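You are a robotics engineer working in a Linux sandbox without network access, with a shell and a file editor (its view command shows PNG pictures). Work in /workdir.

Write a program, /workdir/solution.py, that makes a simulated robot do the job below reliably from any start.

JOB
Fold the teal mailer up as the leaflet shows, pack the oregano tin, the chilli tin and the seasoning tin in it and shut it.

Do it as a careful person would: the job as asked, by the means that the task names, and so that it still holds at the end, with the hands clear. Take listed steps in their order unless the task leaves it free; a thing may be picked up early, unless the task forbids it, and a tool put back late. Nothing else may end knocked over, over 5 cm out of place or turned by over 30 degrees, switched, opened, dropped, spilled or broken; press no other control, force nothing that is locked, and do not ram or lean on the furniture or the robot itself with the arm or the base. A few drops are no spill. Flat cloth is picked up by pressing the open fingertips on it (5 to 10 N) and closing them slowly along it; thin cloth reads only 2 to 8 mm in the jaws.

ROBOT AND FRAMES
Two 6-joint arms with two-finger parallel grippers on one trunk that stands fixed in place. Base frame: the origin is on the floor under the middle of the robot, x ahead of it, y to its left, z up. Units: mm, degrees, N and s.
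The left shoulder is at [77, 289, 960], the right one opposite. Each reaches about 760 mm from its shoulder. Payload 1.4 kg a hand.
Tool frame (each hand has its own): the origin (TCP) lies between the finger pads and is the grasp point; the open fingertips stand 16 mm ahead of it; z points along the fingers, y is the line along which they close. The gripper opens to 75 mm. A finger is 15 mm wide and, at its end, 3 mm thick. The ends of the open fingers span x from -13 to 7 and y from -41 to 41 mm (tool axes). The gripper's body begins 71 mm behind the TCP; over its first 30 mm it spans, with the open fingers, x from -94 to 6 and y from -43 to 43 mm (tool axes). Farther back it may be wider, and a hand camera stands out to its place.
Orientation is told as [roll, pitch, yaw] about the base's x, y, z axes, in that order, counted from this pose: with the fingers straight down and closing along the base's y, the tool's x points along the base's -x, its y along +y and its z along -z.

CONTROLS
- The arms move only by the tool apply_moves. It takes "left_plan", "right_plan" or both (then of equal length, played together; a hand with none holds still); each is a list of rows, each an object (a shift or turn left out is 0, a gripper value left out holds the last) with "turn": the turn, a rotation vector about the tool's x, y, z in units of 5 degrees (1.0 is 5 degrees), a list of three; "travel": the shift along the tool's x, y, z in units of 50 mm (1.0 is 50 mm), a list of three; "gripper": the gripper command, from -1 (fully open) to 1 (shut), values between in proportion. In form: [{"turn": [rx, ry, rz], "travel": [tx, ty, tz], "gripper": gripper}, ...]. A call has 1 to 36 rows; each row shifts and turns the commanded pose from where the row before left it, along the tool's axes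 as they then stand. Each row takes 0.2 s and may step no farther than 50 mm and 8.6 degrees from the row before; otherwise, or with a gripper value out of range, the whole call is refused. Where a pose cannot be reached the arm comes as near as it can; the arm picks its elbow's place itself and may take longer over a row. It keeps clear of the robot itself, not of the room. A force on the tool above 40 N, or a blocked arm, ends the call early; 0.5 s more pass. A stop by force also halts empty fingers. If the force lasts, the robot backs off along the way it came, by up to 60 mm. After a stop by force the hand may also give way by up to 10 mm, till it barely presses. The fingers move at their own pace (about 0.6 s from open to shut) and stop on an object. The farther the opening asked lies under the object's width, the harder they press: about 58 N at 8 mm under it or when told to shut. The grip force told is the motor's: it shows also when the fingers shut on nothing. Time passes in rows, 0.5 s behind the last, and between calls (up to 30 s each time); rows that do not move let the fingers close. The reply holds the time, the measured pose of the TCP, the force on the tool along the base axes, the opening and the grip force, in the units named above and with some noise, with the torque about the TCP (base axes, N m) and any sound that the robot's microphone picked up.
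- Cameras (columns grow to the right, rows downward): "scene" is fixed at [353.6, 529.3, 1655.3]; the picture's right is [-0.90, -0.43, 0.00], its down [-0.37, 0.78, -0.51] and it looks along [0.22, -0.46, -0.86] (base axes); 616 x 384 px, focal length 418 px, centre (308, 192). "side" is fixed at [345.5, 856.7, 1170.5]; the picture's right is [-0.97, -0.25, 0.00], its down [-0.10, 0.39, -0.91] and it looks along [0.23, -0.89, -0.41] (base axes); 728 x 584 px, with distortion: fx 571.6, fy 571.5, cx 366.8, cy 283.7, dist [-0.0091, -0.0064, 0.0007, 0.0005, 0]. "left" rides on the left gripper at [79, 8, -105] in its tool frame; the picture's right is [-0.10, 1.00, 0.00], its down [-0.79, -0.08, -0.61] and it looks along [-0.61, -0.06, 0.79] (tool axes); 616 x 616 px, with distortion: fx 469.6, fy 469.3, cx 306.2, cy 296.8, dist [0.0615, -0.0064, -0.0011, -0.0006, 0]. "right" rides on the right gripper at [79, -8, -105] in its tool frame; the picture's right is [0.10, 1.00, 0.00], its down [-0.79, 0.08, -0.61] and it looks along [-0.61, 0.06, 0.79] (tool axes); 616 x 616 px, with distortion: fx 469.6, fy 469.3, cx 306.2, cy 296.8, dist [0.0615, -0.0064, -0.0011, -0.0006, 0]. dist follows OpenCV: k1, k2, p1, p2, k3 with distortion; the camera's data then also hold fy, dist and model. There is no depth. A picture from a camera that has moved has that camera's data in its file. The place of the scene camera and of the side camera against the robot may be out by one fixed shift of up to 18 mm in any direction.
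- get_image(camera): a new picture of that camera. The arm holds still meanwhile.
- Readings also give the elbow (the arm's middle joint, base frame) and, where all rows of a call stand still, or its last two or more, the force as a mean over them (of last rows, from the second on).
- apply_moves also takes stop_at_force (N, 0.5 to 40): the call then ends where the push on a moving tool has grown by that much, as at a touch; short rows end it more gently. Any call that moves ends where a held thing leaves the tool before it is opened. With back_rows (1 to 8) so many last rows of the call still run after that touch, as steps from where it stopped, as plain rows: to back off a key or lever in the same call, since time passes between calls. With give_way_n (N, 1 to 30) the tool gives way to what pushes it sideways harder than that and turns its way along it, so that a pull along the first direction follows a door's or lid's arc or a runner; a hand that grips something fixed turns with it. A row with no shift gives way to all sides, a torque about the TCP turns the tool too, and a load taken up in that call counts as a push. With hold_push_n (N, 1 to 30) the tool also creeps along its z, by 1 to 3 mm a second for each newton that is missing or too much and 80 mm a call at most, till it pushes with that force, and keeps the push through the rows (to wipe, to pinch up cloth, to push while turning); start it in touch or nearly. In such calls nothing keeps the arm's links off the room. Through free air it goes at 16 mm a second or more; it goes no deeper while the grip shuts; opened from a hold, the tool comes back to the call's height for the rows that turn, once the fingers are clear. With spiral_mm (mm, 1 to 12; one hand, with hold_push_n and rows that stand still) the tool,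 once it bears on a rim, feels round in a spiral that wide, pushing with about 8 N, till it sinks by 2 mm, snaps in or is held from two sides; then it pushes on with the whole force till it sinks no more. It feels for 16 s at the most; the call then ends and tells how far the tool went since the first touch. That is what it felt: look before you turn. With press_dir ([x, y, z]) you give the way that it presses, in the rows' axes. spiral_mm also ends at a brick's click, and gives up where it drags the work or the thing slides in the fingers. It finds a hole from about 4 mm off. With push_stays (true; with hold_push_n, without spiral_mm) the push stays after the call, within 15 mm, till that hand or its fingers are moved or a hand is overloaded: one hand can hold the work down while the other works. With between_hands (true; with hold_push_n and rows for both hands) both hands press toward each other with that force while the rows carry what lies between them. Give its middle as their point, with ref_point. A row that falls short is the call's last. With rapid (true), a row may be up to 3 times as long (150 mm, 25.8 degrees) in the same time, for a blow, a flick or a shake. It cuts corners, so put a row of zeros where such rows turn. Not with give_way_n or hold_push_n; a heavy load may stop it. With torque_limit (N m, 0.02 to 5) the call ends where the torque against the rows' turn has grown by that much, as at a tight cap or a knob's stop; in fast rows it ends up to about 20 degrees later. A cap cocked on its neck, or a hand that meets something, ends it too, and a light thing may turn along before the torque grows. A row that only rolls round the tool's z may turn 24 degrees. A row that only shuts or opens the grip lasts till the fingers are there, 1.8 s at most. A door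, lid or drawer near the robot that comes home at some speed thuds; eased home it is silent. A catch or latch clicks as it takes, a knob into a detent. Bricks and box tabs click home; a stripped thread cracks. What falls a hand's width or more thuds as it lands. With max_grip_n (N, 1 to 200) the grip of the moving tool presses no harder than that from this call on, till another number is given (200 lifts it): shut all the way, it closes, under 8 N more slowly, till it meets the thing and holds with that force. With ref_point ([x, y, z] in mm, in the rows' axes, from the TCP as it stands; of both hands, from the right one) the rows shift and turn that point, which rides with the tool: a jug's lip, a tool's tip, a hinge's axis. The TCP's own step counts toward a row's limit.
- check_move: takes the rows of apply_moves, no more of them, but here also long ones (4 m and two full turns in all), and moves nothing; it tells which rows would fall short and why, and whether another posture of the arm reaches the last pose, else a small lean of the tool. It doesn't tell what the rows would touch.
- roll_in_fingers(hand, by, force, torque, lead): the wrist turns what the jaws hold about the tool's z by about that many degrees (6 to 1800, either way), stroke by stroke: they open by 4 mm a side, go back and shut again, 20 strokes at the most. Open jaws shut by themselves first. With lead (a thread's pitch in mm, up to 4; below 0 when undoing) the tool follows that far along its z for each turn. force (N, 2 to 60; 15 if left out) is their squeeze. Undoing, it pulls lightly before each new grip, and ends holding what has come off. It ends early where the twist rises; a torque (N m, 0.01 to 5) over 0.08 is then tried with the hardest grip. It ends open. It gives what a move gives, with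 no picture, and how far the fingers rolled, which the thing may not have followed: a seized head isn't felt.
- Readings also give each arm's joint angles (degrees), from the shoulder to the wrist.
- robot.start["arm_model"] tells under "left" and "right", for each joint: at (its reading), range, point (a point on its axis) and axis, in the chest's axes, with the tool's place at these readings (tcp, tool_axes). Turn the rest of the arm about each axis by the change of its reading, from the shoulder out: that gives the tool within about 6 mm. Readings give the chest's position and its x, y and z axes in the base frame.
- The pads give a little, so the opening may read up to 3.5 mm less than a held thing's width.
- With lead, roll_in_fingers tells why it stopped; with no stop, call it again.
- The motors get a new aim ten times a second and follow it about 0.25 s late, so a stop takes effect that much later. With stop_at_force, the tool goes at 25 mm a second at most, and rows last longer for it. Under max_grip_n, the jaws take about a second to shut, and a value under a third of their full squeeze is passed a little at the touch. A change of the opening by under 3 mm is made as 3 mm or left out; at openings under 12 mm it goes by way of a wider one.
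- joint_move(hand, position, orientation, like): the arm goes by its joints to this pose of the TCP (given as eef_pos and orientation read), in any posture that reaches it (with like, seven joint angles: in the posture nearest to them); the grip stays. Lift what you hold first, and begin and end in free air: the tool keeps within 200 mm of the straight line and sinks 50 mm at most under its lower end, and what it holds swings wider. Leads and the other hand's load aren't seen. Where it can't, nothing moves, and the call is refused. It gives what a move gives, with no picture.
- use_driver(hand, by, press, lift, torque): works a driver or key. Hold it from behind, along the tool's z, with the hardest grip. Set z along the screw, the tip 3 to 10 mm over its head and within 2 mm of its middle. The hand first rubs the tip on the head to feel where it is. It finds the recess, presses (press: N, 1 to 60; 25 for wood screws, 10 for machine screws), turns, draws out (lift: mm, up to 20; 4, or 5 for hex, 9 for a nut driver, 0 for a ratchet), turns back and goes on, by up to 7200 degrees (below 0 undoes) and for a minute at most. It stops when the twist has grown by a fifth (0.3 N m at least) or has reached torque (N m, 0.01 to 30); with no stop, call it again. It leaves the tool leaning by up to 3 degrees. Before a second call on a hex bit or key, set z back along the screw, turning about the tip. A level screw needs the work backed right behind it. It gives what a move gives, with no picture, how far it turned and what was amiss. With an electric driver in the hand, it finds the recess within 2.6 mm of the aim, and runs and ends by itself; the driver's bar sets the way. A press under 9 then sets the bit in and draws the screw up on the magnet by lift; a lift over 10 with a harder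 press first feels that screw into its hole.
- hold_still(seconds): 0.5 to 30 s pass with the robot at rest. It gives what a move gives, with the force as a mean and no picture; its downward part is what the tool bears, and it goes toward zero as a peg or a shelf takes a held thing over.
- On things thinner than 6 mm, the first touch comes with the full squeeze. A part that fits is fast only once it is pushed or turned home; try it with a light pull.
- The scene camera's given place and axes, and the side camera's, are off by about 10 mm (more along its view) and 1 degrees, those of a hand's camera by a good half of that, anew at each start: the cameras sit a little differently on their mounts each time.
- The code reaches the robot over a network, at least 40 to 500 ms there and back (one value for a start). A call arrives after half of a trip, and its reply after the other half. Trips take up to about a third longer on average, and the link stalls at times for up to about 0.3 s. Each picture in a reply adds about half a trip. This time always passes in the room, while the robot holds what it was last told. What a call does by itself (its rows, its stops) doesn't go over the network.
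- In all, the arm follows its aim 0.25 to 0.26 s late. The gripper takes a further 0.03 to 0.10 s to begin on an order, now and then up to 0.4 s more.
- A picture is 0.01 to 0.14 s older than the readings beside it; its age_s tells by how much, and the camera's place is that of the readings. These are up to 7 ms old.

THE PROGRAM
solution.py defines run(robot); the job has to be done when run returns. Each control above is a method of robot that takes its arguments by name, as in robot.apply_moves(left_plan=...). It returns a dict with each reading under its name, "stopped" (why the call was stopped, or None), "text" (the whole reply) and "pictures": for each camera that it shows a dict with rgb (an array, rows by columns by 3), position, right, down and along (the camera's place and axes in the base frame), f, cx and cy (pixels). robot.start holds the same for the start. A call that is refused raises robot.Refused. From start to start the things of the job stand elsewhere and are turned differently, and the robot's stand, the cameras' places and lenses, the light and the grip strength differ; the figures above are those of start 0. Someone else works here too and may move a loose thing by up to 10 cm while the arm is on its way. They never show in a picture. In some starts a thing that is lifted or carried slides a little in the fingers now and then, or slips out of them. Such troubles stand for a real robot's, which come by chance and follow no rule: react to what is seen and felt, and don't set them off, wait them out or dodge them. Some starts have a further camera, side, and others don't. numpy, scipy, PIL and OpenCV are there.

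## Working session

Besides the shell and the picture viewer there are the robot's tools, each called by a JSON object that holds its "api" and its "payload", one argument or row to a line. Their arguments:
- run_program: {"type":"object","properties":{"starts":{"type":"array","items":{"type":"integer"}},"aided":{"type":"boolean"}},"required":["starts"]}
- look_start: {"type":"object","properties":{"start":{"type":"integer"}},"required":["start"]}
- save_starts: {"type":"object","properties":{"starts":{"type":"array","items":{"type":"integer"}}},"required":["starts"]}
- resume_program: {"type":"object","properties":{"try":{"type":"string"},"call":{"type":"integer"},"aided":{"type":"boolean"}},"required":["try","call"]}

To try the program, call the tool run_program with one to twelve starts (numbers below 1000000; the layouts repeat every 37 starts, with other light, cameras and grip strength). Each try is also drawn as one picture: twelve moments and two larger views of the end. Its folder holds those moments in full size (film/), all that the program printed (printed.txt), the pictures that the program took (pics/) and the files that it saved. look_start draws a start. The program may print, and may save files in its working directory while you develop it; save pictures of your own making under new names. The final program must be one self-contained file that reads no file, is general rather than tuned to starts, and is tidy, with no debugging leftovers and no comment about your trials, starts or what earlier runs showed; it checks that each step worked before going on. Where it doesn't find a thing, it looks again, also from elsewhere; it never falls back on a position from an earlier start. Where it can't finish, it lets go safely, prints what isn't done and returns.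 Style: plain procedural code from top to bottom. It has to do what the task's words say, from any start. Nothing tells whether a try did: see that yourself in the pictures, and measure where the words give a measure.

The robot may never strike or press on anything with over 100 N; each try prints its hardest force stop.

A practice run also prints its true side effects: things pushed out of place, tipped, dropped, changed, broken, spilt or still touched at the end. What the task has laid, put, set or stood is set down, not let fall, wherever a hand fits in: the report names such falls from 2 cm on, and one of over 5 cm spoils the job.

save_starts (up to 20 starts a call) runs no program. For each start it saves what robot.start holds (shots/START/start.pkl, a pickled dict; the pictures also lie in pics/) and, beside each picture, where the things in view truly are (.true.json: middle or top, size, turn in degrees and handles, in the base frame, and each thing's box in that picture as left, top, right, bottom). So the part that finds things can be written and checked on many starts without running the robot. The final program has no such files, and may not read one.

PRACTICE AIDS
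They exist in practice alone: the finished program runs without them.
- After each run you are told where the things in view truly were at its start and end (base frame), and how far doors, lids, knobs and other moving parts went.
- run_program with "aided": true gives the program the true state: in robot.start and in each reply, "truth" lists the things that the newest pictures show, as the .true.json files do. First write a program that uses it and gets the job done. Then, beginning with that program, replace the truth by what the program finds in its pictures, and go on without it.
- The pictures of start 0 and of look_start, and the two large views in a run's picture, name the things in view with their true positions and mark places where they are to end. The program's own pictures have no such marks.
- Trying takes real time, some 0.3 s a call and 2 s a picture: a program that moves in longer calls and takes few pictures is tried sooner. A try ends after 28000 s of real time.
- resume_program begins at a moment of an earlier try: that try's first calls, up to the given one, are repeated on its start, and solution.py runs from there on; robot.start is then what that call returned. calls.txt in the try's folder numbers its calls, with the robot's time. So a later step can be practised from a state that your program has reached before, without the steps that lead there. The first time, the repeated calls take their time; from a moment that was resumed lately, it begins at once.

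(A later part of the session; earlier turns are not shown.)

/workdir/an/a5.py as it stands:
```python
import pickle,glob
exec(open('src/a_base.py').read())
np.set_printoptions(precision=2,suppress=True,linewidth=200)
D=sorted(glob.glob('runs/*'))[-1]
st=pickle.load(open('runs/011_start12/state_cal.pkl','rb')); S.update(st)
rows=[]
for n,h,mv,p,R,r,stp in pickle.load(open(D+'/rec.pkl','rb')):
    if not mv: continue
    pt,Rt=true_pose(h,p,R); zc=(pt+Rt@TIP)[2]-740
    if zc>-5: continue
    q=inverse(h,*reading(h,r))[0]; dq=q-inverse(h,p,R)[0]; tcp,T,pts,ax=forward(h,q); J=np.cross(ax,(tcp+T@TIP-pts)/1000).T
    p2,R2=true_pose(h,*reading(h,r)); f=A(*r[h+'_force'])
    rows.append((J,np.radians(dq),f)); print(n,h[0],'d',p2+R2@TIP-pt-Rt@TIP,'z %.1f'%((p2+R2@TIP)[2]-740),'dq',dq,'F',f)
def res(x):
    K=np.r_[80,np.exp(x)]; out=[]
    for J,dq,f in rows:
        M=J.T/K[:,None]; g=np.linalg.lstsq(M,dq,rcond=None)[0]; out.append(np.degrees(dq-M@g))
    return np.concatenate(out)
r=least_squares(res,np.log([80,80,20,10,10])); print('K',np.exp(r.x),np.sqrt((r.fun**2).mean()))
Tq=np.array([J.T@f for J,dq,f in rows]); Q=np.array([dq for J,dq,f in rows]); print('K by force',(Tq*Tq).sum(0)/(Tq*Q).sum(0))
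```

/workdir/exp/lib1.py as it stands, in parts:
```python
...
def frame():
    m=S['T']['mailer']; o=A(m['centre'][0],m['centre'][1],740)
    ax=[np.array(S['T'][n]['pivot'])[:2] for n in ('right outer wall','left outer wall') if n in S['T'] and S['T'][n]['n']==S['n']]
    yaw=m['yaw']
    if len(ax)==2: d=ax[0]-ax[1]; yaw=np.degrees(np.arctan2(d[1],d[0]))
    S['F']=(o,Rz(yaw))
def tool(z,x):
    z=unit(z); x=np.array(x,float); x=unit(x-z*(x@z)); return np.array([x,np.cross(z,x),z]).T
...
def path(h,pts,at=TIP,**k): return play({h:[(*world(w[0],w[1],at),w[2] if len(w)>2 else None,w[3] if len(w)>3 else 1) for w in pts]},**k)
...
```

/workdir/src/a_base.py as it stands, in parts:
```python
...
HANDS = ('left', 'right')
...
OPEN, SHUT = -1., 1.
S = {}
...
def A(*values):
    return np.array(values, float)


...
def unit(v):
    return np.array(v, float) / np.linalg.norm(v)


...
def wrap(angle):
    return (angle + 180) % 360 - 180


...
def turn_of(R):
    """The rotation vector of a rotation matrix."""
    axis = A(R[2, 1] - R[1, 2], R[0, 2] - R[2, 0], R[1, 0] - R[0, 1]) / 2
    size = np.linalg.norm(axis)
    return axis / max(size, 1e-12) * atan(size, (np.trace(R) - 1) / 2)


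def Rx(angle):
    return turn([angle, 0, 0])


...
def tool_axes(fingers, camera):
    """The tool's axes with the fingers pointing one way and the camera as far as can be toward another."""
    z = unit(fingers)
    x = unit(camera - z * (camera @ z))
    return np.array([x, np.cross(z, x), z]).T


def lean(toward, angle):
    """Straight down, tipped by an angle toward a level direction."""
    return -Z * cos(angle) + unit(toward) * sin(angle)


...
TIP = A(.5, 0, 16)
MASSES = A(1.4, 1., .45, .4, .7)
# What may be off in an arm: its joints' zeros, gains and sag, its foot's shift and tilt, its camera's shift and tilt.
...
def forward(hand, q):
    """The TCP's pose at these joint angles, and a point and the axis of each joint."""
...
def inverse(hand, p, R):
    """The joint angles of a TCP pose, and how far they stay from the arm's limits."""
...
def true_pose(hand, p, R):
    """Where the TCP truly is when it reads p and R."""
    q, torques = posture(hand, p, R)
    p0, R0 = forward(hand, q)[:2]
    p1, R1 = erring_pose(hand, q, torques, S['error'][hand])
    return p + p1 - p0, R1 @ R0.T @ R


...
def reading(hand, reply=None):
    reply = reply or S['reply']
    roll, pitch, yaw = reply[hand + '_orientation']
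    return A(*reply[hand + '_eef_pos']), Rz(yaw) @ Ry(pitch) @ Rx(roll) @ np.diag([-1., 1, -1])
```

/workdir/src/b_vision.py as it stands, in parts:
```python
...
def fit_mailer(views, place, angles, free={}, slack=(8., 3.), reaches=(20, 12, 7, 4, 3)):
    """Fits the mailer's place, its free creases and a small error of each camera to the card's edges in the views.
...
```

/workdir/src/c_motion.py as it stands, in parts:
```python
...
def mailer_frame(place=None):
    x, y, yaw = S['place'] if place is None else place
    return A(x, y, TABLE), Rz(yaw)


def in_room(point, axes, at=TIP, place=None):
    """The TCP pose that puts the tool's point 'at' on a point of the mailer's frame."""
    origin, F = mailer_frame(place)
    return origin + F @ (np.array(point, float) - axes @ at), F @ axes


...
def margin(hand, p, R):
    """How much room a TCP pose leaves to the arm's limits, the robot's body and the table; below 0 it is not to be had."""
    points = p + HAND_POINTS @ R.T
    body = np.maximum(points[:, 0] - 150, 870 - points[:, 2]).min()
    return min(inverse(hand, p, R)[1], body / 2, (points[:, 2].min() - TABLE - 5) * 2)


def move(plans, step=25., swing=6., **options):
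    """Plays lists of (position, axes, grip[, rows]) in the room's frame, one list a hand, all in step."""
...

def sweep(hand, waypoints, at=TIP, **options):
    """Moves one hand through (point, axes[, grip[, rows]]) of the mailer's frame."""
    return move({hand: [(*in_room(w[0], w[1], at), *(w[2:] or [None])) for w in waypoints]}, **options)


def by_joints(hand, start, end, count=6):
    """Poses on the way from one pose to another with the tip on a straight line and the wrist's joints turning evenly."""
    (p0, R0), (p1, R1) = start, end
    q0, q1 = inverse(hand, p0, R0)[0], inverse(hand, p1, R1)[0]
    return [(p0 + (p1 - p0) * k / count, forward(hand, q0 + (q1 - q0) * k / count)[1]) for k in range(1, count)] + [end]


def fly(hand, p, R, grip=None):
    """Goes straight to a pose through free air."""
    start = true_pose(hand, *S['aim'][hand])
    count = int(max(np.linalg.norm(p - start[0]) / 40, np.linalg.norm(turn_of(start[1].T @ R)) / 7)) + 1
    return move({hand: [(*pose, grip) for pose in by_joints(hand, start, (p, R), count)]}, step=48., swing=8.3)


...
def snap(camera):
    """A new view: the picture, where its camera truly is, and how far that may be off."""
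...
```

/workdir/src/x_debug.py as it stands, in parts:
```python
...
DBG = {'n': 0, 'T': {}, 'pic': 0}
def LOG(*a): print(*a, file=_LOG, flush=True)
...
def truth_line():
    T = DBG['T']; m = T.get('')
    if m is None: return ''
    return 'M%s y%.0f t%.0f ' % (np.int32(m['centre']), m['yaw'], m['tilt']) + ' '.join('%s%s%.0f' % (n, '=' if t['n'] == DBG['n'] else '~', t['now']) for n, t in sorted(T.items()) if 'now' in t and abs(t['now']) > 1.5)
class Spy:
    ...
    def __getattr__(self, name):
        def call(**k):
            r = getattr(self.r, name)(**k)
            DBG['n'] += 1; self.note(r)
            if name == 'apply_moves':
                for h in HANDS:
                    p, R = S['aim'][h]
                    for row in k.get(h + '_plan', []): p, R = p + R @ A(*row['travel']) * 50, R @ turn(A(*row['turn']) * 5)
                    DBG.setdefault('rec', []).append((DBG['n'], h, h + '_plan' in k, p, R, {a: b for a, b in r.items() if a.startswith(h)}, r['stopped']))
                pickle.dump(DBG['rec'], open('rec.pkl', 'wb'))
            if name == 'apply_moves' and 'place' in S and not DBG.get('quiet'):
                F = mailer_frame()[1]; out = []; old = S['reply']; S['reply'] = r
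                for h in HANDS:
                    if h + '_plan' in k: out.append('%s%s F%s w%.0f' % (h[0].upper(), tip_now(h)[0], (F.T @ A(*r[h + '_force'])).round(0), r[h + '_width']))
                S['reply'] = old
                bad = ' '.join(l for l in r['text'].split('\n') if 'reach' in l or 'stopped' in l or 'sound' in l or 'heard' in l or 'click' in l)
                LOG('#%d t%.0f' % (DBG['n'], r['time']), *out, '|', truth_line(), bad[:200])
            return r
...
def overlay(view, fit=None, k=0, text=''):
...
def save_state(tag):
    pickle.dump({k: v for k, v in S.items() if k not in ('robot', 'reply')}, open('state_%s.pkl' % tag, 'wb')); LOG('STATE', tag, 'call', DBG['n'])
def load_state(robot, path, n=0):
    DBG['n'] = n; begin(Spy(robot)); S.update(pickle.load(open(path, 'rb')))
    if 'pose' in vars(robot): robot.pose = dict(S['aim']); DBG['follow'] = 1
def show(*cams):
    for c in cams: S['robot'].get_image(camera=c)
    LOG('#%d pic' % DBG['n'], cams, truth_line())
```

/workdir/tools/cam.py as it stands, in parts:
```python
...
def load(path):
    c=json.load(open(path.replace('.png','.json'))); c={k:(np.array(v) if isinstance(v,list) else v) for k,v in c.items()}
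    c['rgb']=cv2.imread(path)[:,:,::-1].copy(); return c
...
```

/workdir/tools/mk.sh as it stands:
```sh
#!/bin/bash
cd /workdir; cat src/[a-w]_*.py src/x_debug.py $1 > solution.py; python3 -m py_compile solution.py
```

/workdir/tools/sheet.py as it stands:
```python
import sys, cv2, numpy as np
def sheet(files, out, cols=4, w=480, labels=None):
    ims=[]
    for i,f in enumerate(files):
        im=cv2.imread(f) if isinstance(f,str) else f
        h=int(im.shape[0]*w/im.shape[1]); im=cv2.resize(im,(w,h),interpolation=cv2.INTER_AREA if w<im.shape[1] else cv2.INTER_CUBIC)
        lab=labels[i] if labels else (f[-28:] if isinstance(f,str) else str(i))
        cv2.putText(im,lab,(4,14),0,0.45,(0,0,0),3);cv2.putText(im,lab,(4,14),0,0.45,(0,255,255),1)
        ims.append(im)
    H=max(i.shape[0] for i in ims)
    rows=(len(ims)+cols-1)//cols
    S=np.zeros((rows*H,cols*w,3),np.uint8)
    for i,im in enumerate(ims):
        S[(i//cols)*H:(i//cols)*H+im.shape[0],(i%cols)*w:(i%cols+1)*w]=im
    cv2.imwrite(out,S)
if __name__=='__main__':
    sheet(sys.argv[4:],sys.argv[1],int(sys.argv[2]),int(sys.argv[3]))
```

```bash
cd /workdir; grep -E '^#(69|70|71|74|75|79|80|89|90|98|99) ' runs/013_start12/log.txt | sed 's/M\[.*t0//' | cut -c1-260; cat >> an/a5.py <<'E'
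rows=[r for r in rows if np.linalg.norm(r[2])>6]
Tq=np.array([J.T@f for J,dq,f in rows]); Q=np.array([dq for J,dq,f in rows]); print('K by force',(Tq*Tq).sum(0)/(Tq*Q).sum(0),(Tq*Q).sum(0)/(Q*Q).sum(0))
for K4 in (7,10,14,20,30,40):
  for K5 in (10,20,40):
    x=np.log([80,80,K4,K5,K5]); K=np.r_[80,np.exp(x)]
    print(K4,K5,np.sqrt((res(x)**2).mean()).round(2),np.sqrt(np.mean([(np.linalg.lstsq(J.T/K[:,None],dq,rcond=None)[0]-f)**2 for J,dq,f in rows])).round(1),end=' | ')
  print()
for n,h,mv,p,R,r,stp in pickle.load(open(D+'/rec.pkl','rb')):
    if mv and n in (69,70,71,74,75,76,79,80,81,84,85,86,89,90,91): 
        pp,RR=reading(h,r); print(n,inverse(h,pp,RR)[0].round(),'w',forward(h,inverse(h,pp,RR)[0])[2][3:5].round().tolist(),'cam',(pp+RR@A(79,-8,-105)).round())
E
python3 an/a5.py | tail -22
```

```text
#69 t140 R[ 182.5 -171.7   65.3] F[ 2. -3.  2.] w0 |   right hand out of reach, approached as far as the arm can: row 7 (row 7: the arm would meet the robot's body; short by 32.0 mm and 5.0 degrees)
#70 t142 R[ 182.5 -171.9   65. ] F[1. 0. 1.] w0 |   right hand out of reach, approached as far as the arm can: row 1 (row 1: the arm would meet the robot's body; short by 15.0 mm and 1.0 degrees)
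#71 t143 R[ 182.5 -171.9   65. ] F[ 1. -1.  1.] w0 |   right hand out of reach, approached as far as the arm can: row 1 (row 1: the arm would meet the robot's body; short by 19.0 mm and 1.0 degrees)
#74 t147 R[ 157.6 -158.9   49.3] F[-1. -3. -0.] w0 |   
#75 t149 R[ 159.1 -160.2    4.1] F[-1. -2.  3.] w0 |   
#79 t156 R[ 158.7 -158.5   47.5] F[ 3. -4. -0.] w0 |   
#80 t158 R[ 157.9 -159.5   25.3] F[ 1. -1.  1.] w0 |   right hand out of reach, approached as far as the arm can: row 3 (row 3: the arm would meet the robot's body; short by 9.0 mm and 0.0 degrees)
#89 t173 R[ 156.6 -160.9   52.3] F[ 0. -0. -2.] w0 |   
#90 t175 R[ 156.9 -157.1   18.8] F[-0.  2.  2.] w0 |   right hand out of reach, approached as far as the arm can: row 4 (row 4: the arm would meet the robot's body; short by 10.0 mm and 0.0 degrees)
#98 t188 L[-270.5  171.7    1.6] F[-0. -1.  2.] w0 |   stopped in row 4 (left hand): the force on the tool passed its limit at 41 N (the readings are from after the stop); the commanded pose is now the measured one
#99 t190 L[-268.6  176.3   12.6] F[ 0.  2. -2.] w0 |   
K by force [129.69  81.75 137.12  26.19  31.99 149.02] [57.36 76.87 41.26 15.13 22.64  4.92]
7 10 0.32 2.6 | 7 20 0.31 2.5 | 7 40 0.33 2.5 | 
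10 10 0.33 2.5 | 10 20 0.3 2.4 | 10 40 0.32 2.3 | 
14 10 0.35 2.5 | 14 20 0.32 2.4 | 14 40 0.33 2.3 | 
20 10 0.42 2.8 | 20 20 0.37 2.7 | 20 40 0.37 2.6 | 
30 10 0.54 3.5 | 30 20 0.48 3.5 | 30 40 0.47 3.5 | 
40 10 0.65 4.1 | 40 20 0.59 4.2 | 40 40 0.57 4.3 | 
69 [ 30. -11. 158.  -2.  93.   3.] w [[193.0, -222.0, 1048.0], [230.0, -200.0, 988.0]] cam [ 176. -237.  867.]
70 [ 30. -11. 158.  -2.  93.   3.] w [[193.0, -222.0, 1048.0], [230.0, -200.0, 987.0]] cam [ 176. -237.  866.]
71 [ 30. -11. 158.  -2.  93.   3.] w [[193.0, -222.0, 1048.0], [230.0, -200.0, 987.0]] cam [ 176. -237.  866.]
74 [ 16.  27. 119.  37.  61. -14.] w [[372.0, -208.0, 1026.0], [368.0, -209.0, 952.0]] cam [ 253. -246.  887.]
75 [ 16.  34. 121.  29.  60. -15.] w [[374.0, -209.0, 981.0], [369.0, -211.0, 907.0]] cam [ 254. -249.  843.]
76 [ 16.  36. 121.  28.  60. -15.] w [[375.0, -210.0, 972.0], [370.0, -212.0, 898.0]] cam [ 253. -248.  835.]
79 [ 46.  28. 116.  44. 118.  45.] w [[297.0, -59.0, 1033.0], [290.0, -66.0, 960.0]] cam [ 186. -109.  880.]
80 [ 46.  31. 117.  39. 118.  45.] w [[294.0, -60.0, 1012.0], [288.0, -66.0, 938.0]] cam [ 184. -109.  858.]
81 [ 46.  31. 117.  39. 118.  45.] w [[294.0, -60.0, 1012.0], [288.0, -66.0, 938.0]] cam [ 184. -109.  858.]
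84 [ 33.  21. 121.  36.  90.   3.] w [[323.0, -130.0, 1052.0], [326.0, -128.0, 978.0]] cam [ 225. -194.  912.]
85 [ 33.  27. 123.  26.  90.   3.] w [[324.0, -131.0, 1010.0], [328.0, -128.0, 936.0]] cam [ 227. -194.  868.]
86 [ 33.  30. 124.  24.  90.   3.] w [[324.0, -130.0, 998.0], [328.0, -128.0, 924.0]] cam [ 227. -193.  856.]
89 [ 24.  -3. 156.  -0.  88.  66.] w [[217.0, -230.0, 1034.0], [249.0, -216.0, 969.0]] cam [ 182. -124.  892.]
90 [ 24.   7. 158. -13.  88.  67.] w [[218.0, -230.0, 1001.0], [250.0, -216.0, 936.0]] cam [ 184. -123.  859.]
91 [ 24.   7. 158. -13.  88.  67.] w [[218.0, -230.0, 1001.0], [250.0, -216.0, 936.0]] cam [ 184. -122.  859.]
```

```bash
cd /workdir
python3 - <<'E'
s=open('src/c_motion.py').read()
s=s.replace("np.maximum(points[:, 0] - 150, 870 - points[:, 2]).min()","np.maximum(points[:, 0] - 168, 800 - points[:, 2]).min()")
s=s.replace('''def sweep(hand, waypoints, at=TIP, **options):
    """Moves one hand through (point, axes[, grip[, rows]]) of the mailer's frame."""
    return move({hand: [(*in_room(w[0], w[1], at), *(w[2:] or [None])) for w in waypoints]}, **options)
''','''def bearing(hand, p, R, force, at=TIP):
    """The pose to aim at so that the soft joints, held up at p and R, push with a force at a point of the tool."""
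    q = inverse(hand, p, R)[0]
    p0, R0, points, axes = forward(hand, q)
    p1, R1 = forward(hand, q + np.degrees(np.cross(axes, (p0 + R0 @ at - points) / 1000) @ force / STIFFNESS))[:2]
    return p + p1 - p0, R1 @ R0.T @ R


def step_to(point, axes, grip=None, rows=1, force=(0, 0, 0), at=TIP):
    """A waypoint in the mailer's frame: where the tool's point 'at' goes, and the force it is to push with there."""
    return {'point': np.array(point, float), 'axes': axes, 'grip': grip, 'rows': rows, 'force': np.array(force, float), 'at': at}


def sweep(plans, **options):
    """Moves the hands through their waypoints, in step."""
    F = mailer_frame()[1]
    return move({h: [(*bearing(h, *in_room(w['point'], w['axes'], w['at']), F @ w['force'], w['at']), w['grip'], w['rows'])
                     for w in plan] for h, plan in plans.items()}, **options)


def hover(hand, point, axes, grip=SHUT, at=TIP):
    return fly(hand, *in_room(point, axes, at), grip)
''')
s+='''

def look(cameras, free={}, slack=(8., 3.)):
    """Takes new pictures and corrects the mailer's place and the free creases by them."""
    views = [snap(camera) for camera in cameras]
    fit = fit_mailer(views, S['place'], S['angles'], free, slack)
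    SEEN(views, fit)
    if fit['good'] > max(25, .5 * fit['seen']):
        S['place'], S['angles'] = fit['place'], fit['angles']
        return fit
    return None
'''
open('src/c_motion.py','w').write(s)
s=open('src/a_base.py').read()
s=s.replace("MASSES = A(","STIFFNESS = A(80, 80, 80, 12, 15, 15)\nMASSES = A(")
open('src/a_base.py','w').write(s)
s=open('src/x_debug.py').read()
s+='''def SEEN(views, fit):
    for k, v in enumerate(views):
        cv2.imwrite('fit_%03d_%d.jpg' % (DBG['n'], k), overlay(v, fit, k, '#%d %d/%d' % (DBG['n'], fit['good'], fit['seen'])))
    o, F = mailer_frame()
    LOG('#%d look %d/%d moved' % (DBG['n'], fit['good'], fit['seen']), np.r_[(F.T @ A(*(fit['place'] - S['place'])[:2], 0))[:2], fit['place'][2] - S['place'][2]], 'sd', fit['place doubt'],
        ' '.join('%s=%.0f(%.1f)' % (n, fit['angles'][n], d) for n, d in fit['doubt'].items()), '|', truth_line())
def regauge():
    shift = np.mean([S['error'][h][18:20] for h in HANDS], 0)
    for h in HANDS: S['error'][h][18:20] -= shift
    S['place'][:2] -= shift
'''
open('src/x_debug.py','w').write(s)
E
cat > exp/e6.py <<'E'


def hold(hand, x, y, axes, force=12):
    hover(hand, (x, y, 50), axes)
    sweep({hand: [step_to((x, y, 9), axes), step_to((x, y, 2), axes, rows=2), step_to((x, y, 2), axes, rows=4, force=-force * Z)]})


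def run(robot):
    load_state(robot, '/workdir/runs/011_start12/state_cal.pkl', 57); regauge()
    hold('right', -50, -20, tool_axes(lean(A(-.55, 1, 0), 35), A(.8, -1, 0)))
    W = lambda a: Rx(-a) @ tool_axes(lean(X, 28), -X)
    hover('left', (-104, 236, 80), W(12)); look(['left'])
    sweep({'left': [step_to((-104, 232, 10), W(12)), step_to((-104, 231, -1), W(12), rows=3)]}); show('left')
    sweep({'left': [step_to((-102, 226, 0), W(12), rows=5, force=-5 * Y)]})
    for y, z, a, f in ((224, 20, 12, 4.5), (215, 50, 18, 3.5), (195, 88, 22, 2.5), (160, 122, 24, 1.5), (120, 142, 24, 1), (80, 148, 20, .5), (45, 140, 15, 0), (15, 120, 10, 0)):
        sweep({'left': [step_to((-100, y, z), W(a), rows=4, force=-f * Y)]}); show('side')
    sweep({'left': [step_to(p, W(0)) for p in ((-100, 90, 165), (-130, 190, 160), (-200, 220, 150))]}); show('side', 'scene')
    save_state('a')
E
tools/mk.sh exp/e6.py; python3 tools/mock.py 12; cat > tools/sides.py <<'E'
import sys,glob,cv2; sys.path.insert(0,'/workdir/tools')
from sheet import sheet
D=sorted(glob.glob('/workdir/runs/*'))[-1]
x0,y0,x1,y1=map(int,sys.argv[1:5]); n=int(sys.argv[5]) if len(sys.argv)>5 else 12; pat=sys.argv[6] if len(sys.argv)>6 else 'side'
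fs=[f for f in sorted(glob.glob(D+'/pics/*%s.png'%pat)) if '/000_' not in f][-n:]
sheet([cv2.imread(f)[y0:y1,x0:x1] for f in fs],'/workdir/view/a.png',4 if n<=12 else 5,400 if n<=12 else 360,[f[-12:] for f in fs])
E
```

```text
call 1 right margin (-1.6, 0, [-11.0, -14.0, 127.0, 47.0, 86.0, -17.0], [299.0, -349.0, 932.0])
sim time 24.400000000000006 calls 26
```

{"api": "resume_program", "payload": {
  "try": "runs/011_start12",
  "call": 57,
  "aided": true
}}

```text
start 12: the program ran to its end; ended at 152 s after 26 calls; force stops 0; side effects: gift is still touched; picture: runs/014_start12/film.png
truly, at the start (base frame, mm): teal mailer middle [379.0, 58.0, 741.0], turned -66.0 degrees; oregano tin middle [316.0, -319.0, 753.0], turned -66.0 degrees; teal mailer inside top [383.0, 60.0, 743.0], turned -66.0 degrees; chilli tin middle [390.0, -296.0, 753.0], turned -83.0 degrees; seasoning tin middle [465.0, -273.0, 753.0], turned -69.0 degrees; teal mailer front wall middle [297.0, 21.0, 741.0], turned to 0.0 degrees (shut 90.0, open 0.0); teal mailer left front ear middle [248.0, 132.0, 741.0], turned to -0.0 degrees (shut 90.0, open 0.0); teal mailer left outer wall middle [326.0, 177.0, 741.0], turned to -0.0 degrees (shut 90.0, open 0.0); teal mailer right front ear middle [348.0, -89.0, 741.0], turned to -0.0 degrees (shut 90.0, open 0.0); teal mailer left wall top middle [312.0, 209.0, 741.0], turned to 0.0 degrees (shut 90.0, open 0.0); narrow packing tray middle [390.0, -296.0, 745.0], turned -73.0 degrees; teal mailer right outer wall middle [433.0, -60.0, 741.0], turned to -0.0 degrees (shut 90.0, open 0.0); teal mailer back wall middle [462.0, 96.0, 741.0], turned to -0.0 degrees (shut 90.0, open 0.0); teal mailer left inner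 wall middle [297.0, 240.0, 741.0], turned to 0.0 degrees (shut 90.0, open 0.0); teal mailer left back ear middle [411.0, 206.0, 741.0], turned to 0.0 degrees (shut 90.0, open 0.0); teal mailer right wall top middle [447.0, -92.0, 741.0], turned to 0.0 degrees (shut 90.0, open 0.0)
truly, at the end (base frame, mm): teal mailer middle [379.0, 58.0, 741.0], turned -66.0 degrees; oregano tin middle [316.0, -319.0, 753.0], turned -66.0 degrees; teal mailer inside top [383.0, 60.0, 743.0], turned -66.0 degrees; chilli tin middle [390.0, -296.0, 753.0], turned -83.0 degrees; seasoning tin middle [465.0, -273.0, 753.0], turned -69.0 degrees; teal mailer front wall middle [297.0, 21.0, 742.0], turned to 0.0 degrees (shut 90.0, open 0.0); teal mailer left outer wall middle [326.0, 177.0, 742.0], turned to 0.0 degrees (shut 90.0, open 0.0); teal mailer left front ear middle [248.0, 132.0, 742.0], turned to 0.0 degrees (shut 90.0, open 0.0); teal mailer left wall top middle [311.0, 209.0, 742.0], turned to -0.0 degrees (shut 90.0, open 0.0); teal mailer back wall middle [462.0, 96.0, 742.0], turned to 0.0 degrees (shut 90.0, open 0.0); teal mailer left back ear middle [411.0, 205.0, 742.0], turned to 0.0 degrees (shut 90.0, open 0.0); teal mailer left inner wall middle [297.0, 240.0, 742.0], turned to -0.0 degrees (shut 90.0, open 0.0); teal mailer right front ear middle [348.0, -89.0, 742.0], turned to 0.0 degrees (shut 90.0, open 0.0); teal mailer right outer wall middle [433.0, -60.0, 742.0], turned to 0.0 degrees (shut 90.0, open 0.0); teal mailer left lid wing middle [498.0, 233.0, 742.0], turned to -0.0 degrees (shut 90.0, open 0.0); teal mailer right back ear middle [510.0, -15.0, 742.0], turned to 0.0 degrees (shut 90.0, open 0.0)
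truly, parts that move: teal mailer front wall turns from 90 (shut) to 0 (open) degrees: 0 at the start, 0 to 0 on the way, 0 at the end; teal mailer left front ear turns from 90 (shut) to 0 (open) degrees: -0 at the start, -0 to -0 on the way, 0 at the end; teal mailer left outer wall turns from 90 (shut) to 0 (open) degrees: -0 at the start, -0 to -0 on the way, 0 at the end; teal mailer right front ear turns from 90 (shut) to 0 (open) degrees: -0 at the start, -0 to -0 on the way, 0 at the end; teal mailer left wall top turns from 90 (shut) to 0 (open) degrees: 0 at the start, 0 to 0 on the way, -0 at the end; teal mailer right outer wall turns from 90 (shut) to 0 (open) degrees: -0 at the start, -0 to -0 on the way, 0 at the end; teal mailer back wall turns from 90 (shut) to 0 (open) degrees: -0 at the start, -0 to -0 on the way, 0 at the end; teal mailer left inner wall turns from 90 (shut) to 0 (open) degrees: 0 at the start, 0 to 0 on the way, -0 at the end
```

```bash
cd /workdir; cut -c1-200 $(ls -d runs/* | tail -1)/log.txt | grep -v ' pic ' ; python3 tools/sides.py 250 120 550 380
```

```text
#58 t120 R[-49.5 -19.6  52. ] F[ 4. -6.  1.] w0 | M[379  58 741] y-66 t0  
#59 t122 R[-50.5 -23.9   0.1] F[ 3. -4. 13.] w0 | M[379  58 741] y-66 t0  
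#60 t125 L[-105.7  235.7   79.3] F[ 0.  2. -1.] w0 | M[379  58 741] y-66 t0  
#61 look 157/195 moved [-1.3  0.3 -0.5] sd [1.8 1.3 0.3]  | M[379  58 741] y-66 t0 
#62 t128 L[-105.2  231.8    2.8] F[-0. -1.  0.] w0 | M[379  58 741] y-66 t0  
#64 t130 L[-105.2  220.4    1.6] F[-0.  9.  3.] w0 | M[379  58 741] y-66 t0  
#65 t132 L[-107.4  193.4    8.4] F[ 0.  2. -2.] w0 | M[379  58 741] y-66 t0  
#67 t134 L[-102.3  191.6   49.6] F[-1. -5. -1.] w0 | M[379  58 741] y-66 t0  
#69 t136 L[-102.5  178.5   82.7] F[ 1.  1. -0.] w0 | M[379  58 741] y-66 t0  
#71 t138 L[-104.5  150.9  119.8] F[-4. -9. -1.] w0 | M[379  58 741] y-66 t0  
#73 t140 L[-103.6  114.3  140.9] F[ 2.  6. -0.] w0 | M[379  58 741] y-66 t0  
#75 t143 L[-100.2   77.3  145.6] F[ 1.  5. -0.] w0 | M[379  58 741] y-66 t0  
#77 t145 L[-100.9   43.7  138.4] F[-0. -0. -1.] w0 | M[379  58 741] y-66 t0  
#79 t147 L[-99.9  15.  119.7] F[3. 7. 0.] w0 | M[379  58 741] y-66 t0  
#81 t151 L[-201.6  220.7  151.5] F[ 0. -6. -1.] w0 | M[379  58 741] y-66 t0  
STATE a call 83
```

View /workdir/view/a.png

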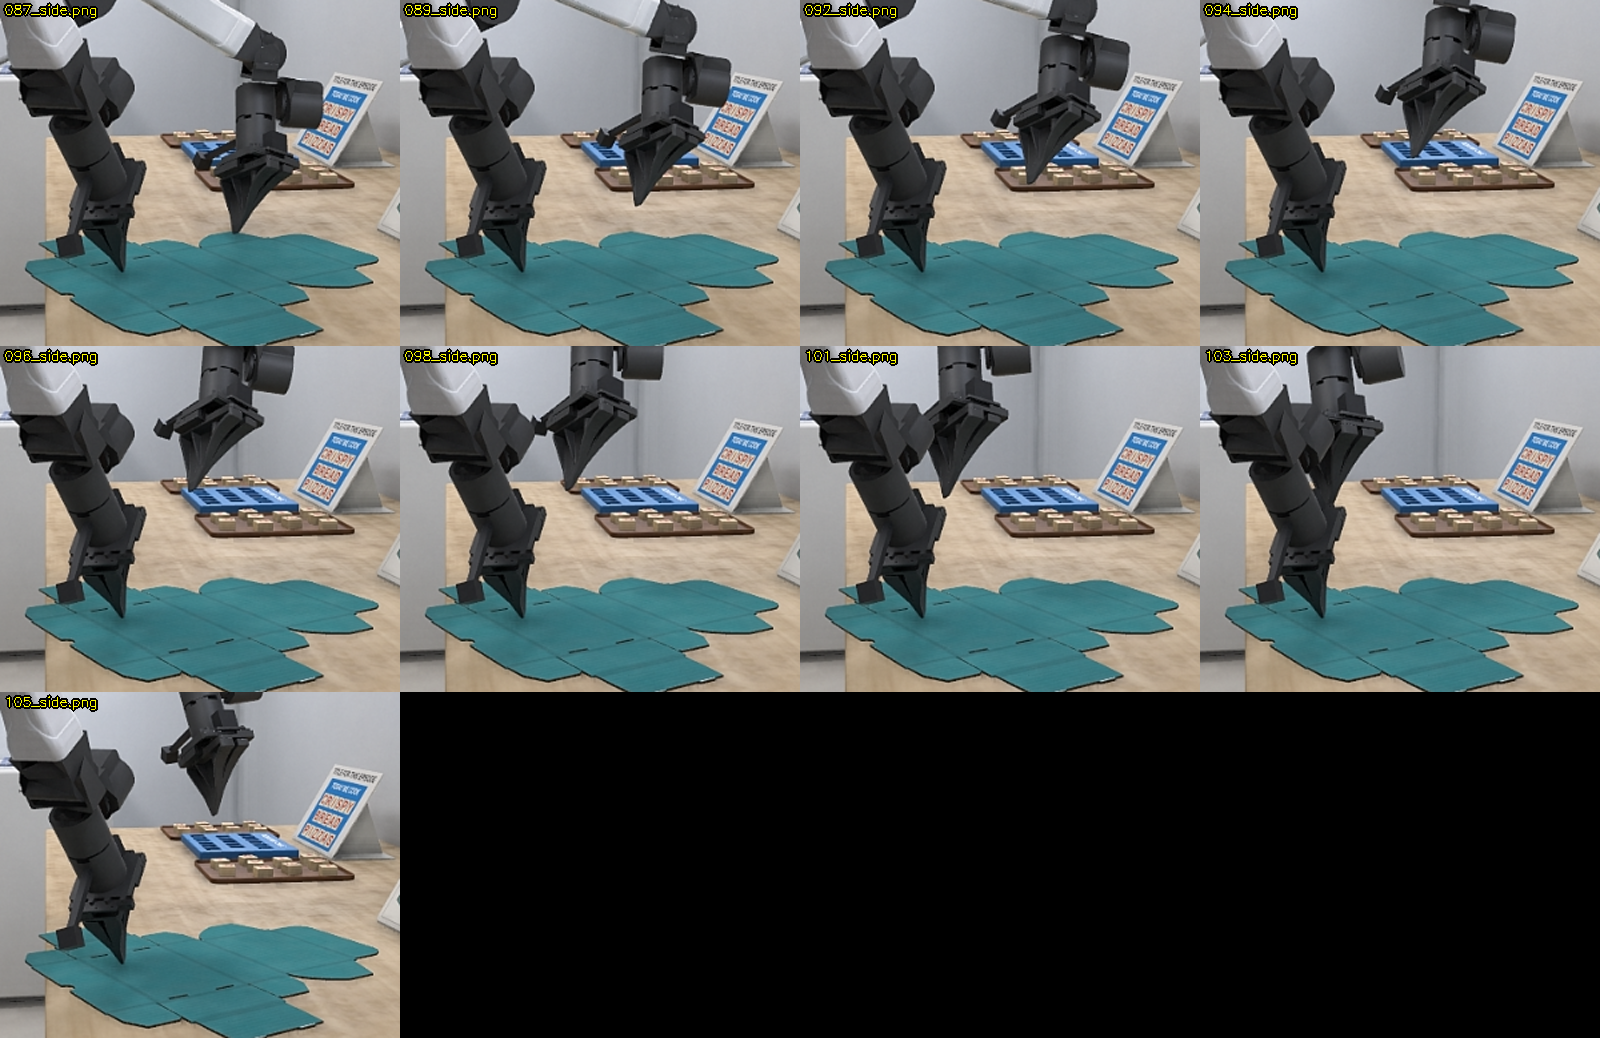

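```bash
cd /workdir; cat >> src/c_motion.py <<'E'


def hold(hand, x, y, axes, force=12):
    """Presses the mailer on the table with the shut fingertips."""
    hover(hand, (x, y, 50), axes)
    sweep({hand: [step_to((x, y, 9), axes), step_to((x, y, 2), axes, rows=2), step_to((x, y, 2), axes, rows=4, force=-force * Z)]})
E
cat > exp/e8.py <<'E'


def run(robot):
    load_state(robot, '/workdir/runs/011_start12/state_cal.pkl', 57); regauge()
    hold('right', -50, -20, tool_axes(lean(A(-.55, 1, 0), 35), A(.8, -1, 0)), 15)
    n = unit([-.33, .945, 0]); t = np.cross(Z, n); e = A(-104, 223.1, 0)
    for name, a, grip, down, f in (('shut12', 12, SHUT, 1.5, 5), ('shut0', 0, SHUT, 1.5, 5), ('shut25', 25, SHUT, 1.5, 5), ('pad6', 6, OPEN, 1.5, 5), ('pad15', 15, OPEN, 1.5, 5), ('pad30', 30, OPEN, 1.5, 5), ('pad15 light', 15, OPEN, 1.5, 2.5)):
        R = tool_axes(lean(-n, a), t)
        at = TIP if grip == SHUT else TIP + A(0, 38.5 * np.sign(R[:, 1] @ n), 0)
        LOG('---', name); DBG['at'] = at
        hover('left', e + 8 * n + 60 * Z, R, grip, at); look(['left'])
        sweep({'left': [step_to(e + 8 * n + 8 * Z, R, at=at), step_to(e + 8 * n, R, rows=3, at=at, force=-down * Z),
                        step_to(e + 2 * n, R, rows=6, at=at, force=-down * Z - f * n)]})
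        for z, d in ((0, 0), (10, 0), (22, 1)):
            sweep({'left': [step_to(e + (2 - d) * n + z * Z, R, rows=3, at=at, force=-f * n)]})
            if z: show('left')
        sweep({'left': [step_to(e + 2 * n + 3 * Z, R, rows=3, at=at, force=-f * n), step_to(e + 12 * n + 6 * Z, R, rows=3, at=at), step_to(e + 12 * n + 60 * Z, R, at=at)]})
E
sed -i "s/tip_now(h)\[0\]/tip_now(h, DBG.get('at', TIP))[0]/" src/x_debug.py; tools/mk.sh exp/e8.py; python3 tools/mock.py 12
```

```text
call 1 right margin (-1.6, 0, [-11.0, -14.0, 127.0, 47.0, 86.0, -17.0], [299.0, -349.0, 932.0])
call 3 left margin (-8.7, 9, [5.0, 80.0, 14.0, 92.0, 80.0, -42.0], [548.0, 253.0, 815.0])
call 5 left margin (-7.3, 0, [5.0, 82.0, 14.0, 90.0, 80.0, -42.0], [548.0, 253.0, 798.0])
call 6 left margin (-3.1, 0, [7.0, 87.0, 14.0, 89.0, 77.0, -40.0], [520.0, 232.0, 751.0])
call 7 left margin (-3.4, 2, [7.0, 86.0, 14.0, 91.0, 77.0, -40.0], [521.0, 232.0, 764.0])
call 9 left margin (-3.8, 2, [7.0, 85.0, 14.0, 92.0, 77.0, -40.0], [521.0, 231.0, 777.0])
call 11 left margin (-10.0, 8, [5.0, 80.0, 14.0, 92.0, 80.0, -42.0], [551.0, 256.0, 815.0])
call 12 left margin (-1.4, 0, [7.0, 79.0, 14.0, 88.0, 84.0, -40.0], [548.0, 253.0, 816.0])
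call 21 left margin (-26.6, 3, [2.0, 82.0, 14.0, 99.0, 71.0, -47.0], [549.0, 256.0, 813.0])
call 23 left margin (-23.2, 0, [2.0, 84.0, 14.0, 98.0, 71.0, -47.0], [545.0, 258.0, 796.0])
call 24 left margin (-15.0, 0, [4.0, 89.0, 14.0, 97.0, 69.0, -46.0], [512.0, 241.0, 752.0])
call 25 left margin (-15.2, 2, [4.0, 88.0, 14.0, 99.0, 69.0, -46.0], [511.0, 241.0, 766.0])
call 27 left margin (-15.2, 0, [4.0, 87.0, 14.0, 99.0, 69.0, -46.0], [511.0, 240.0, 770.0])
call 29 left margin (-21.2, 8, [2.0, 82.0, 14.0, 100.0, 71.0, -47.0], [539.0, 263.0, 813.0])
call 30 left margin (-8.7, 0, [4.0, 81.0, 14.0, 96.0, 76.0, -43.0], [528.0, 251.0, 815.0])
call 48 left margin (-4.4, 2, [0.0, 68.0, 38.0, 92.0, 67.0, -46.0], [472.0, 260.0, 832.0])
call 50 left margin (1.7, 0, [0.0, 66.0, 46.0, 86.0, 67.0, -46.0], [465.0, 263.0, 814.0])
sim time 73.6 calls 65
```

{"api": "resume_program", "payload": {
  "try": "runs/011_start12",
  "call": 57,
  "aided": true
}}

```text
start 12: the program ran to its end; ended at 198 s after 65 calls; force stops 0; side effects: gift is still touched; gift left dust is still touched; picture: runs/015_start12/film.png
truly, at the start (base frame, mm): teal mailer middle [379.0, 58.0, 741.0], turned -66.0 degrees; oregano tin middle [316.0, -319.0, 753.0], turned -66.0 degrees; teal mailer inside top [383.0, 60.0, 743.0], turned -66.0 degrees; chilli tin middle [390.0, -296.0, 753.0], turned -83.0 degrees; seasoning tin middle [465.0, -273.0, 753.0], turned -69.0 degrees; teal mailer front wall middle [297.0, 21.0, 741.0], turned to 0.0 degrees (shut 90.0, open 0.0); teal mailer left front ear middle [248.0, 132.0, 741.0], turned to -0.0 degrees (shut 90.0, open 0.0); teal mailer left outer wall middle [326.0, 177.0, 741.0], turned to -0.0 degrees (shut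 90.0, open 0.0); teal mailer right front ear middle [348.0, -89.0, 741.0], turned to -0.0 degrees (shut 90.0, open 0.0); teal mailer left wall top middle [312.0, 209.0, 741.0], turned to 0.0 degrees (shut 90.0, open 0.0); narrow packing tray middle [390.0, -296.0, 745.0], turned -73.0 degrees; teal mailer right outer wall middle [433.0, -60.0, 741.0], turned to -0.0 degrees (shut 90.0, open 0.0); teal mailer back wall middle [462.0, 96.0, 741.0], turned to -0.0 degrees (shut 90.0, open 0.0); teal mailer left inner wall middle [297.0, 240.0, 741.0], turned to 0.0 degrees (shut 90.0, open 0.0); teal mailer left back ear middle [411.0, 206.0, 741.0], turned to 0.0 degrees (shut 90.0, open 0.0); teal mailer right wall top middle [447.0, -92.0, 741.0], turned to 0.0 degrees (shut 90.0, open 0.0)
truly, at the end (base frame, mm): teal mailer middle [379.0, 58.0, 741.0], turned -66.0 degrees; oregano tin middle [316.0, -319.0, 753.0], turned -66.0 degrees; teal mailer inside top [383.0, 60.0, 743.0], turned -66.0 degrees; chilli tin middle [390.0, -296.0, 753.0], turned -83.0 degrees; seasoning tin middle [465.0, -273.0, 753.0], turned -69.0 degrees; teal mailer left lid wing middle [498.0, 233.0, 742.0], turned to -0.0 degrees (shut 90.0, open 0.0); teal mailer front wall middle [297.0, 21.0, 742.0], turned to 0.0 degrees (shut 90.0, open 0.0); teal mailer left outer wall middle [326.0, 177.0, 742.0], turned to 0.0 degrees (shut 90.0, open 0.0); teal mailer lid middle [543.0, 132.0, 742.0], turned to -0.0 degrees (shut 90.0, open 0.0); teal mailer left front ear middle [248.0, 132.0, 742.0], turned to 0.0 degrees (shut 90.0, open 0.0); teal mailer left back ear middle [411.0, 206.0, 742.0], turned to 0.0 degrees (shut 90.0, open 0.0); teal mailer left wall top middle [312.0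, 209.0, 742.0], turned to -0.0 degrees (shut 90.0, open 0.0); teal mailer tuck flap middle [621.0, 167.0, 742.0], turned to 0.0 degrees (shut 90.0, open 0.0); teal mailer back wall middle [462.0, 96.0, 742.0], turned to 0.0 degrees (shut 90.0, open 0.0); teal mailer left inner wall middle [298.0, 240.0, 742.0], turned to -0.0 degrees (shut 90.0, open 0.0); teal mailer right front ear middle [348.0, -89.0, 742.0], turned to 0.0 degrees (shut 90.0, open 0.0)
truly, parts that move: teal mailer front wall turns from 90 (shut) to 0 (open) degrees: 0 at the start, 0 to 0 on the way, 0 at the end; teal mailer left front ear turns from 90 (shut) to 0 (open) degrees: -0 at the start, -0 to -0 on the way, 0 at the end; teal mailer left outer wall turns from 90 (shut) to 0 (open) degrees: -0 at the start, -0 to -0 on the way, 0 at the end; teal mailer right front ear turns from 90 (shut) to 0 (open) degrees: -0 at the start, -0 to -0 on the way, 0 at the end; teal mailer left wall top turns from 90 (shut) to 0 (open) degrees: 0 at the start, 0 to 0 on the way, -0 at the end; teal mailer right outer wall turns from 90 (shut) to 0 (open) degrees: -0 at the start, -0 to -0 on the way, 0 at the end; teal mailer back wall turns from 90 (shut) to 0 (open) degrees: -0 at the start, -0 to 3.1 on the way, 0 at the end; teal mailer left inner wall turns from 90 (shut) to 0 (open) degrees: 0 at the start, 0 to 0 on the way, -0 at the end
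```

```bash
cd /workdir; cut -c1-200 $(ls -d runs/* | tail -1)/log.txt | sed 's/M\[[^]]*\] y-66 t0//; s/ t[0-9]* / /' | grep -v 'look' | cut -c1-90 | paste -sd' ' | sed 's/--- /\n--- /g'
```

```text
#58 R[-49.5 -20.2  51.3] F[ 3. -5.  1.] w0 |    #59 R[-49.4 -25.5  -1.1] F[ 3. -6. 19.] w0 |    
--- shut12 #60 L[-115.1  239.6   61.9] F[-4. -7.  1.] w0 |   left hand out of reach, approached as fa #62 L[-116.4  227.7   53.2] F[-4. -7. -0.] w0 |   left hand out of reach, approached as fa #63 L[-119.7  211.8   40.6] F[ 5.  7. -2.] w0 |   left hand out of reach, approached as fa #64 L[-114.1  212.8   37.1] F[-2. -2. -0.] w0 |   left hand out of reach, approached as fa #65 pic ('left',)   #66 L[-110.4  215.9   31.4] F[-0. -1. -1.] w0 |   left hand out of reach, approached as fa #67 pic ('left',)   #68 L[-113.   206.5   29.3] F[-5. -7.  0.] w0 |   left hand out of reach, approached as fa 
--- shut0 #69 L[-109.   218.8   58.3] F[ 5.  8. -1.] w0 |    #71 L[-106.4  191.2    3. ] F[-3. -2.  3.] w0 |    #72 L[-107.3  184.9    3.3] F[-3. -4.  1.] w0 |    #73 L[-108.8  181.4    7.1] F[-1.  0. -1.] w0 |    #74 pic ('left',)   #75 L[-107.2  181.    19.3] F[ 8. 12. -2.] w0 |    #76 pic ('left',)   #77 L[-107.6  227.9   62.3] F[-2. -2. -0.] w0 |    
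--- shut25 #78 L[-107.6  228.    62.2] F[-0. -2. -0.] w0 |   left hand out of reach, approached as fa #80 L[-106.   228.8   58.9] F[-1. -3. -0.] w0 |   left hand out of reach, approached as fa #81 L[-105.2  228.8   55.3] F[-1. -1.  1.] w0 |   left hand out of reach, approached as fa #82 L[-108.7  221.5   49.2] F[ 2.  3. -2.] w0 |   left hand out of reach, approached as fa #83 pic ('left',)   #84 L[-104.1  226.    51.2] F[-2. -3.  1.] w0 |   left hand out of reach, approached as fa #85 pic ('left',)   #86 L[-104.9  225.5   48.7] F[-0. -1. -1.] w0 |   left hand out of reach, approached as fa 
--- pad6 #87 L[-117.9  218.    55.3] F[ 0.  2. -1.] w75 |    #89 L[-114.7  192.5    2.3] F[3. 7. 1.] w75 |    #90 L[-115.4  181.4    3.3] F[ 7. 12. -0.] w75 |    #91 L[-118.   179.5    7.9] F[ 5.  8. -3.] w75 |    #92 pic ('left',)   #93 L[-115.7  179.5   19.2] F[ 8. 10. -2.] w75 |    #94 pic ('left',)   #95 L[-116.9  218.    57.8] F[-2. -4. -1.] w75 |    
--- pad15 #96 L[-108.3  229.    61.4] F[-2. -4. -1.] w75 |   left hand out of reach, approached as f #98 L[-107.1  218.3    2.2] F[2. 8. 2.] w75 |    #99 L[-107.2  219.4    2.4] F[-4. -0. -0.] w75 |    #100 L[-107.3  219.3    4.8] F[ 5. 13. -2.] w75 |    #101 pic ('left',)   #102 L[-107.5  217.7   16.6] F[ 4. 12. -2.] w75 |  back=3 lid=2 wL=2  #103 pic ('left',)  back=3 lid=2 wL=2 #104 L[-109.6  228.4    3.9] F[ 2.  1. -0.] w74 |   left hand out of reach, approached as  
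--- pad30 #105 L[-112.8  223.8    3.8] F[-4. -8.  0.] w75 |   left hand out of reach, approached as  #107 L[-109.5  232.4    3.8] F[-4. -8.  1.] w74 |   left hand out of reach, approached as  #108 L[-111.   227.9    3.9] F[-4. -8.  0.] w75 |   left hand out of reach, approached as  #109 L[-110.7  228.9    3.9] F[-4. -7.  0.] w75 |   left hand out of reach, approached as  #110 pic ('left',)   #111 L[-113.4  222.9    4.5] F[ 5. 10. -2.] w75 |   left hand out of reach, approached as  #112 pic ('left',)   #113 L[-113.2  222.7    3.5] F[-3. -7.  1.] w75 |   left hand out of reach, approached as  
--- pad15 light #114 L[-112.6  220.7    7.2] F[ 5.  9. -3.] w75 |   left hand out of reach, approached as  #116 L[-106.5  230.1   12.3] F[-4. -7. -0.] w75 |   left hand out of reach, approached as  #117 L[-107.2  209.9    5.9] F[-6. -7.  1.] w74 |    #118 L[-107.   210.1    6.4] F[-1. -1. -2.] w75 |    #119 pic ('left',)   #120 L[-108.4  202.5    7.2] F[ 1.  2. -1.] w75 |   left hand out of reach, approached as  #121 pic ('left',)   #122 L[-101.5  213.5    6.7] F[ 2.  1. -2.] w75 |   left hand out of reach, approached as 
```

```bash
cd /workdir; python3 - <<'E'
s=open('src/c_motion.py').read()
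s=s.replace('''    """Goes straight to a pose through free air."""
    start = true_pose(hand, *S['aim'][hand])
    count = int(max(np.linalg.norm(p - start[0]) / 40, np.linalg.norm(turn_of(start[1].T @ R)) / 7)) + 1
    return move({hand: [(*pose, grip) for pose in by_joints(hand, start, (p, R), count)]}, step=48., swing=8.3)
''','''    """Goes straight to a pose through free air, once more from where the hand reads if it did not get there."""
    for _ in range(3):
        start = true_pose(hand, *S['aim'][hand])
        count = int(max(np.linalg.norm(p - start[0]) / 40, np.linalg.norm(turn_of(start[1].T @ R)) / 7)) + 1
        move({hand: [(*pose, grip) for pose in by_joints(hand, start, (p, R), count)]}, step=48., swing=8.3)
        S['aim'][hand], aim = reading(hand), S['aim'][hand]
        there, axes = true_pose(hand, *reading(hand))
        if np.linalg.norm(there - p) < 6 and np.linalg.norm(turn_of(axes.T @ R)) < 3:
            S['aim'][hand] = aim
            return True
    return False
''')
s+='''

def slide(hand, goal, axes, spot=(0, 0)):
    """Drags the mailer to a new place under the open fingertips."""
    start = S['place']
    change = np.r_[goal[:2] - start[:2], wrap(goal[2] - start[2])]
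    count = int(max(np.linalg.norm(change[:2]) / 12, abs(change[2]) / 4)) + 1
    hover(hand, (*spot, 50), axes, OPEN)
    sweep({hand: [step_to((*spot, 9), axes), step_to((*spot, 2), axes, rows=2), step_to((*spot, 2), axes, rows=3, force=-6 * Z)]})
    drag = 2 * unit(A(*change[:2], 0) + 1e-6 * X) * min(1, np.linalg.norm(change[:2]) / 20) - 6 * Z
    move({hand: [(*bearing(hand, *in_room((*spot, 2), axes, place=start + change * k / count), drag), None) for k in range(1, count + 1)]})
    S['place'] = start + change
    sweep({hand: [step_to((*spot, 6), axes, rows=3), step_to((*spot, 90), axes)]})
'''
open('src/c_motion.py','w').write(s)
s=open('exp/e8.py').read()
s=s.replace("    hold('right', -50, -20, tool_axes(lean(A(-.55, 1, 0), 35), A(.8, -1, 0)), 15)\n","""    slide('left', A(390, 110, -30), tool_axes(lean(Y, 0), -X)); look(['left'], slack=(15, 6)); hover('left', (-120, 150, 100), tool_axes(-Z, -X)); look(['left'])
    hold('right', -30, -20, tool_axes(lean(A(-.1, 1, 0), 33), A(.3, -1, 0)), 12); save_state('held')
""").replace("(('shut12', 12, SHUT, 1.5, 5), ('shut0', 0, SHUT, 1.5, 5), ('shut25', 25, SHUT, 1.5, 5), ('pad6', 6, OPEN, 1.5, 5), ('pad15', 15, OPEN, 1.5, 5), ('pad30', 30, OPEN, 1.5, 5), ('pad15 light', 15, OPEN, 1.5, 2.5))",
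"(('shut12', 12, SHUT, 1.5, 4), ('shut0', 0, SHUT, 1.5, 4), ('shut-15', -15, SHUT, 1.5, 4), ('shut25', 25, SHUT, 1.5, 4), ('pad6', 6, OPEN, 1.5, 4), ('pad15', 15, OPEN, 1.5, 4), ('pad30', 30, OPEN, 1.5, 4), ('pad15 light', 15, OPEN, 1.5, 2))")
open('exp/e8.py','w').write(s)
E
tools/mk.sh exp/e8.py; python3 tools/mock.py 12
```

```text
call 8 right margin (-0.6, 0, [-11.0, -13.0, 127.0, 48.0, 85.0, -17.0], [301.0, -348.0, 932.0])
sim time 92.89999999999996 calls 81
```

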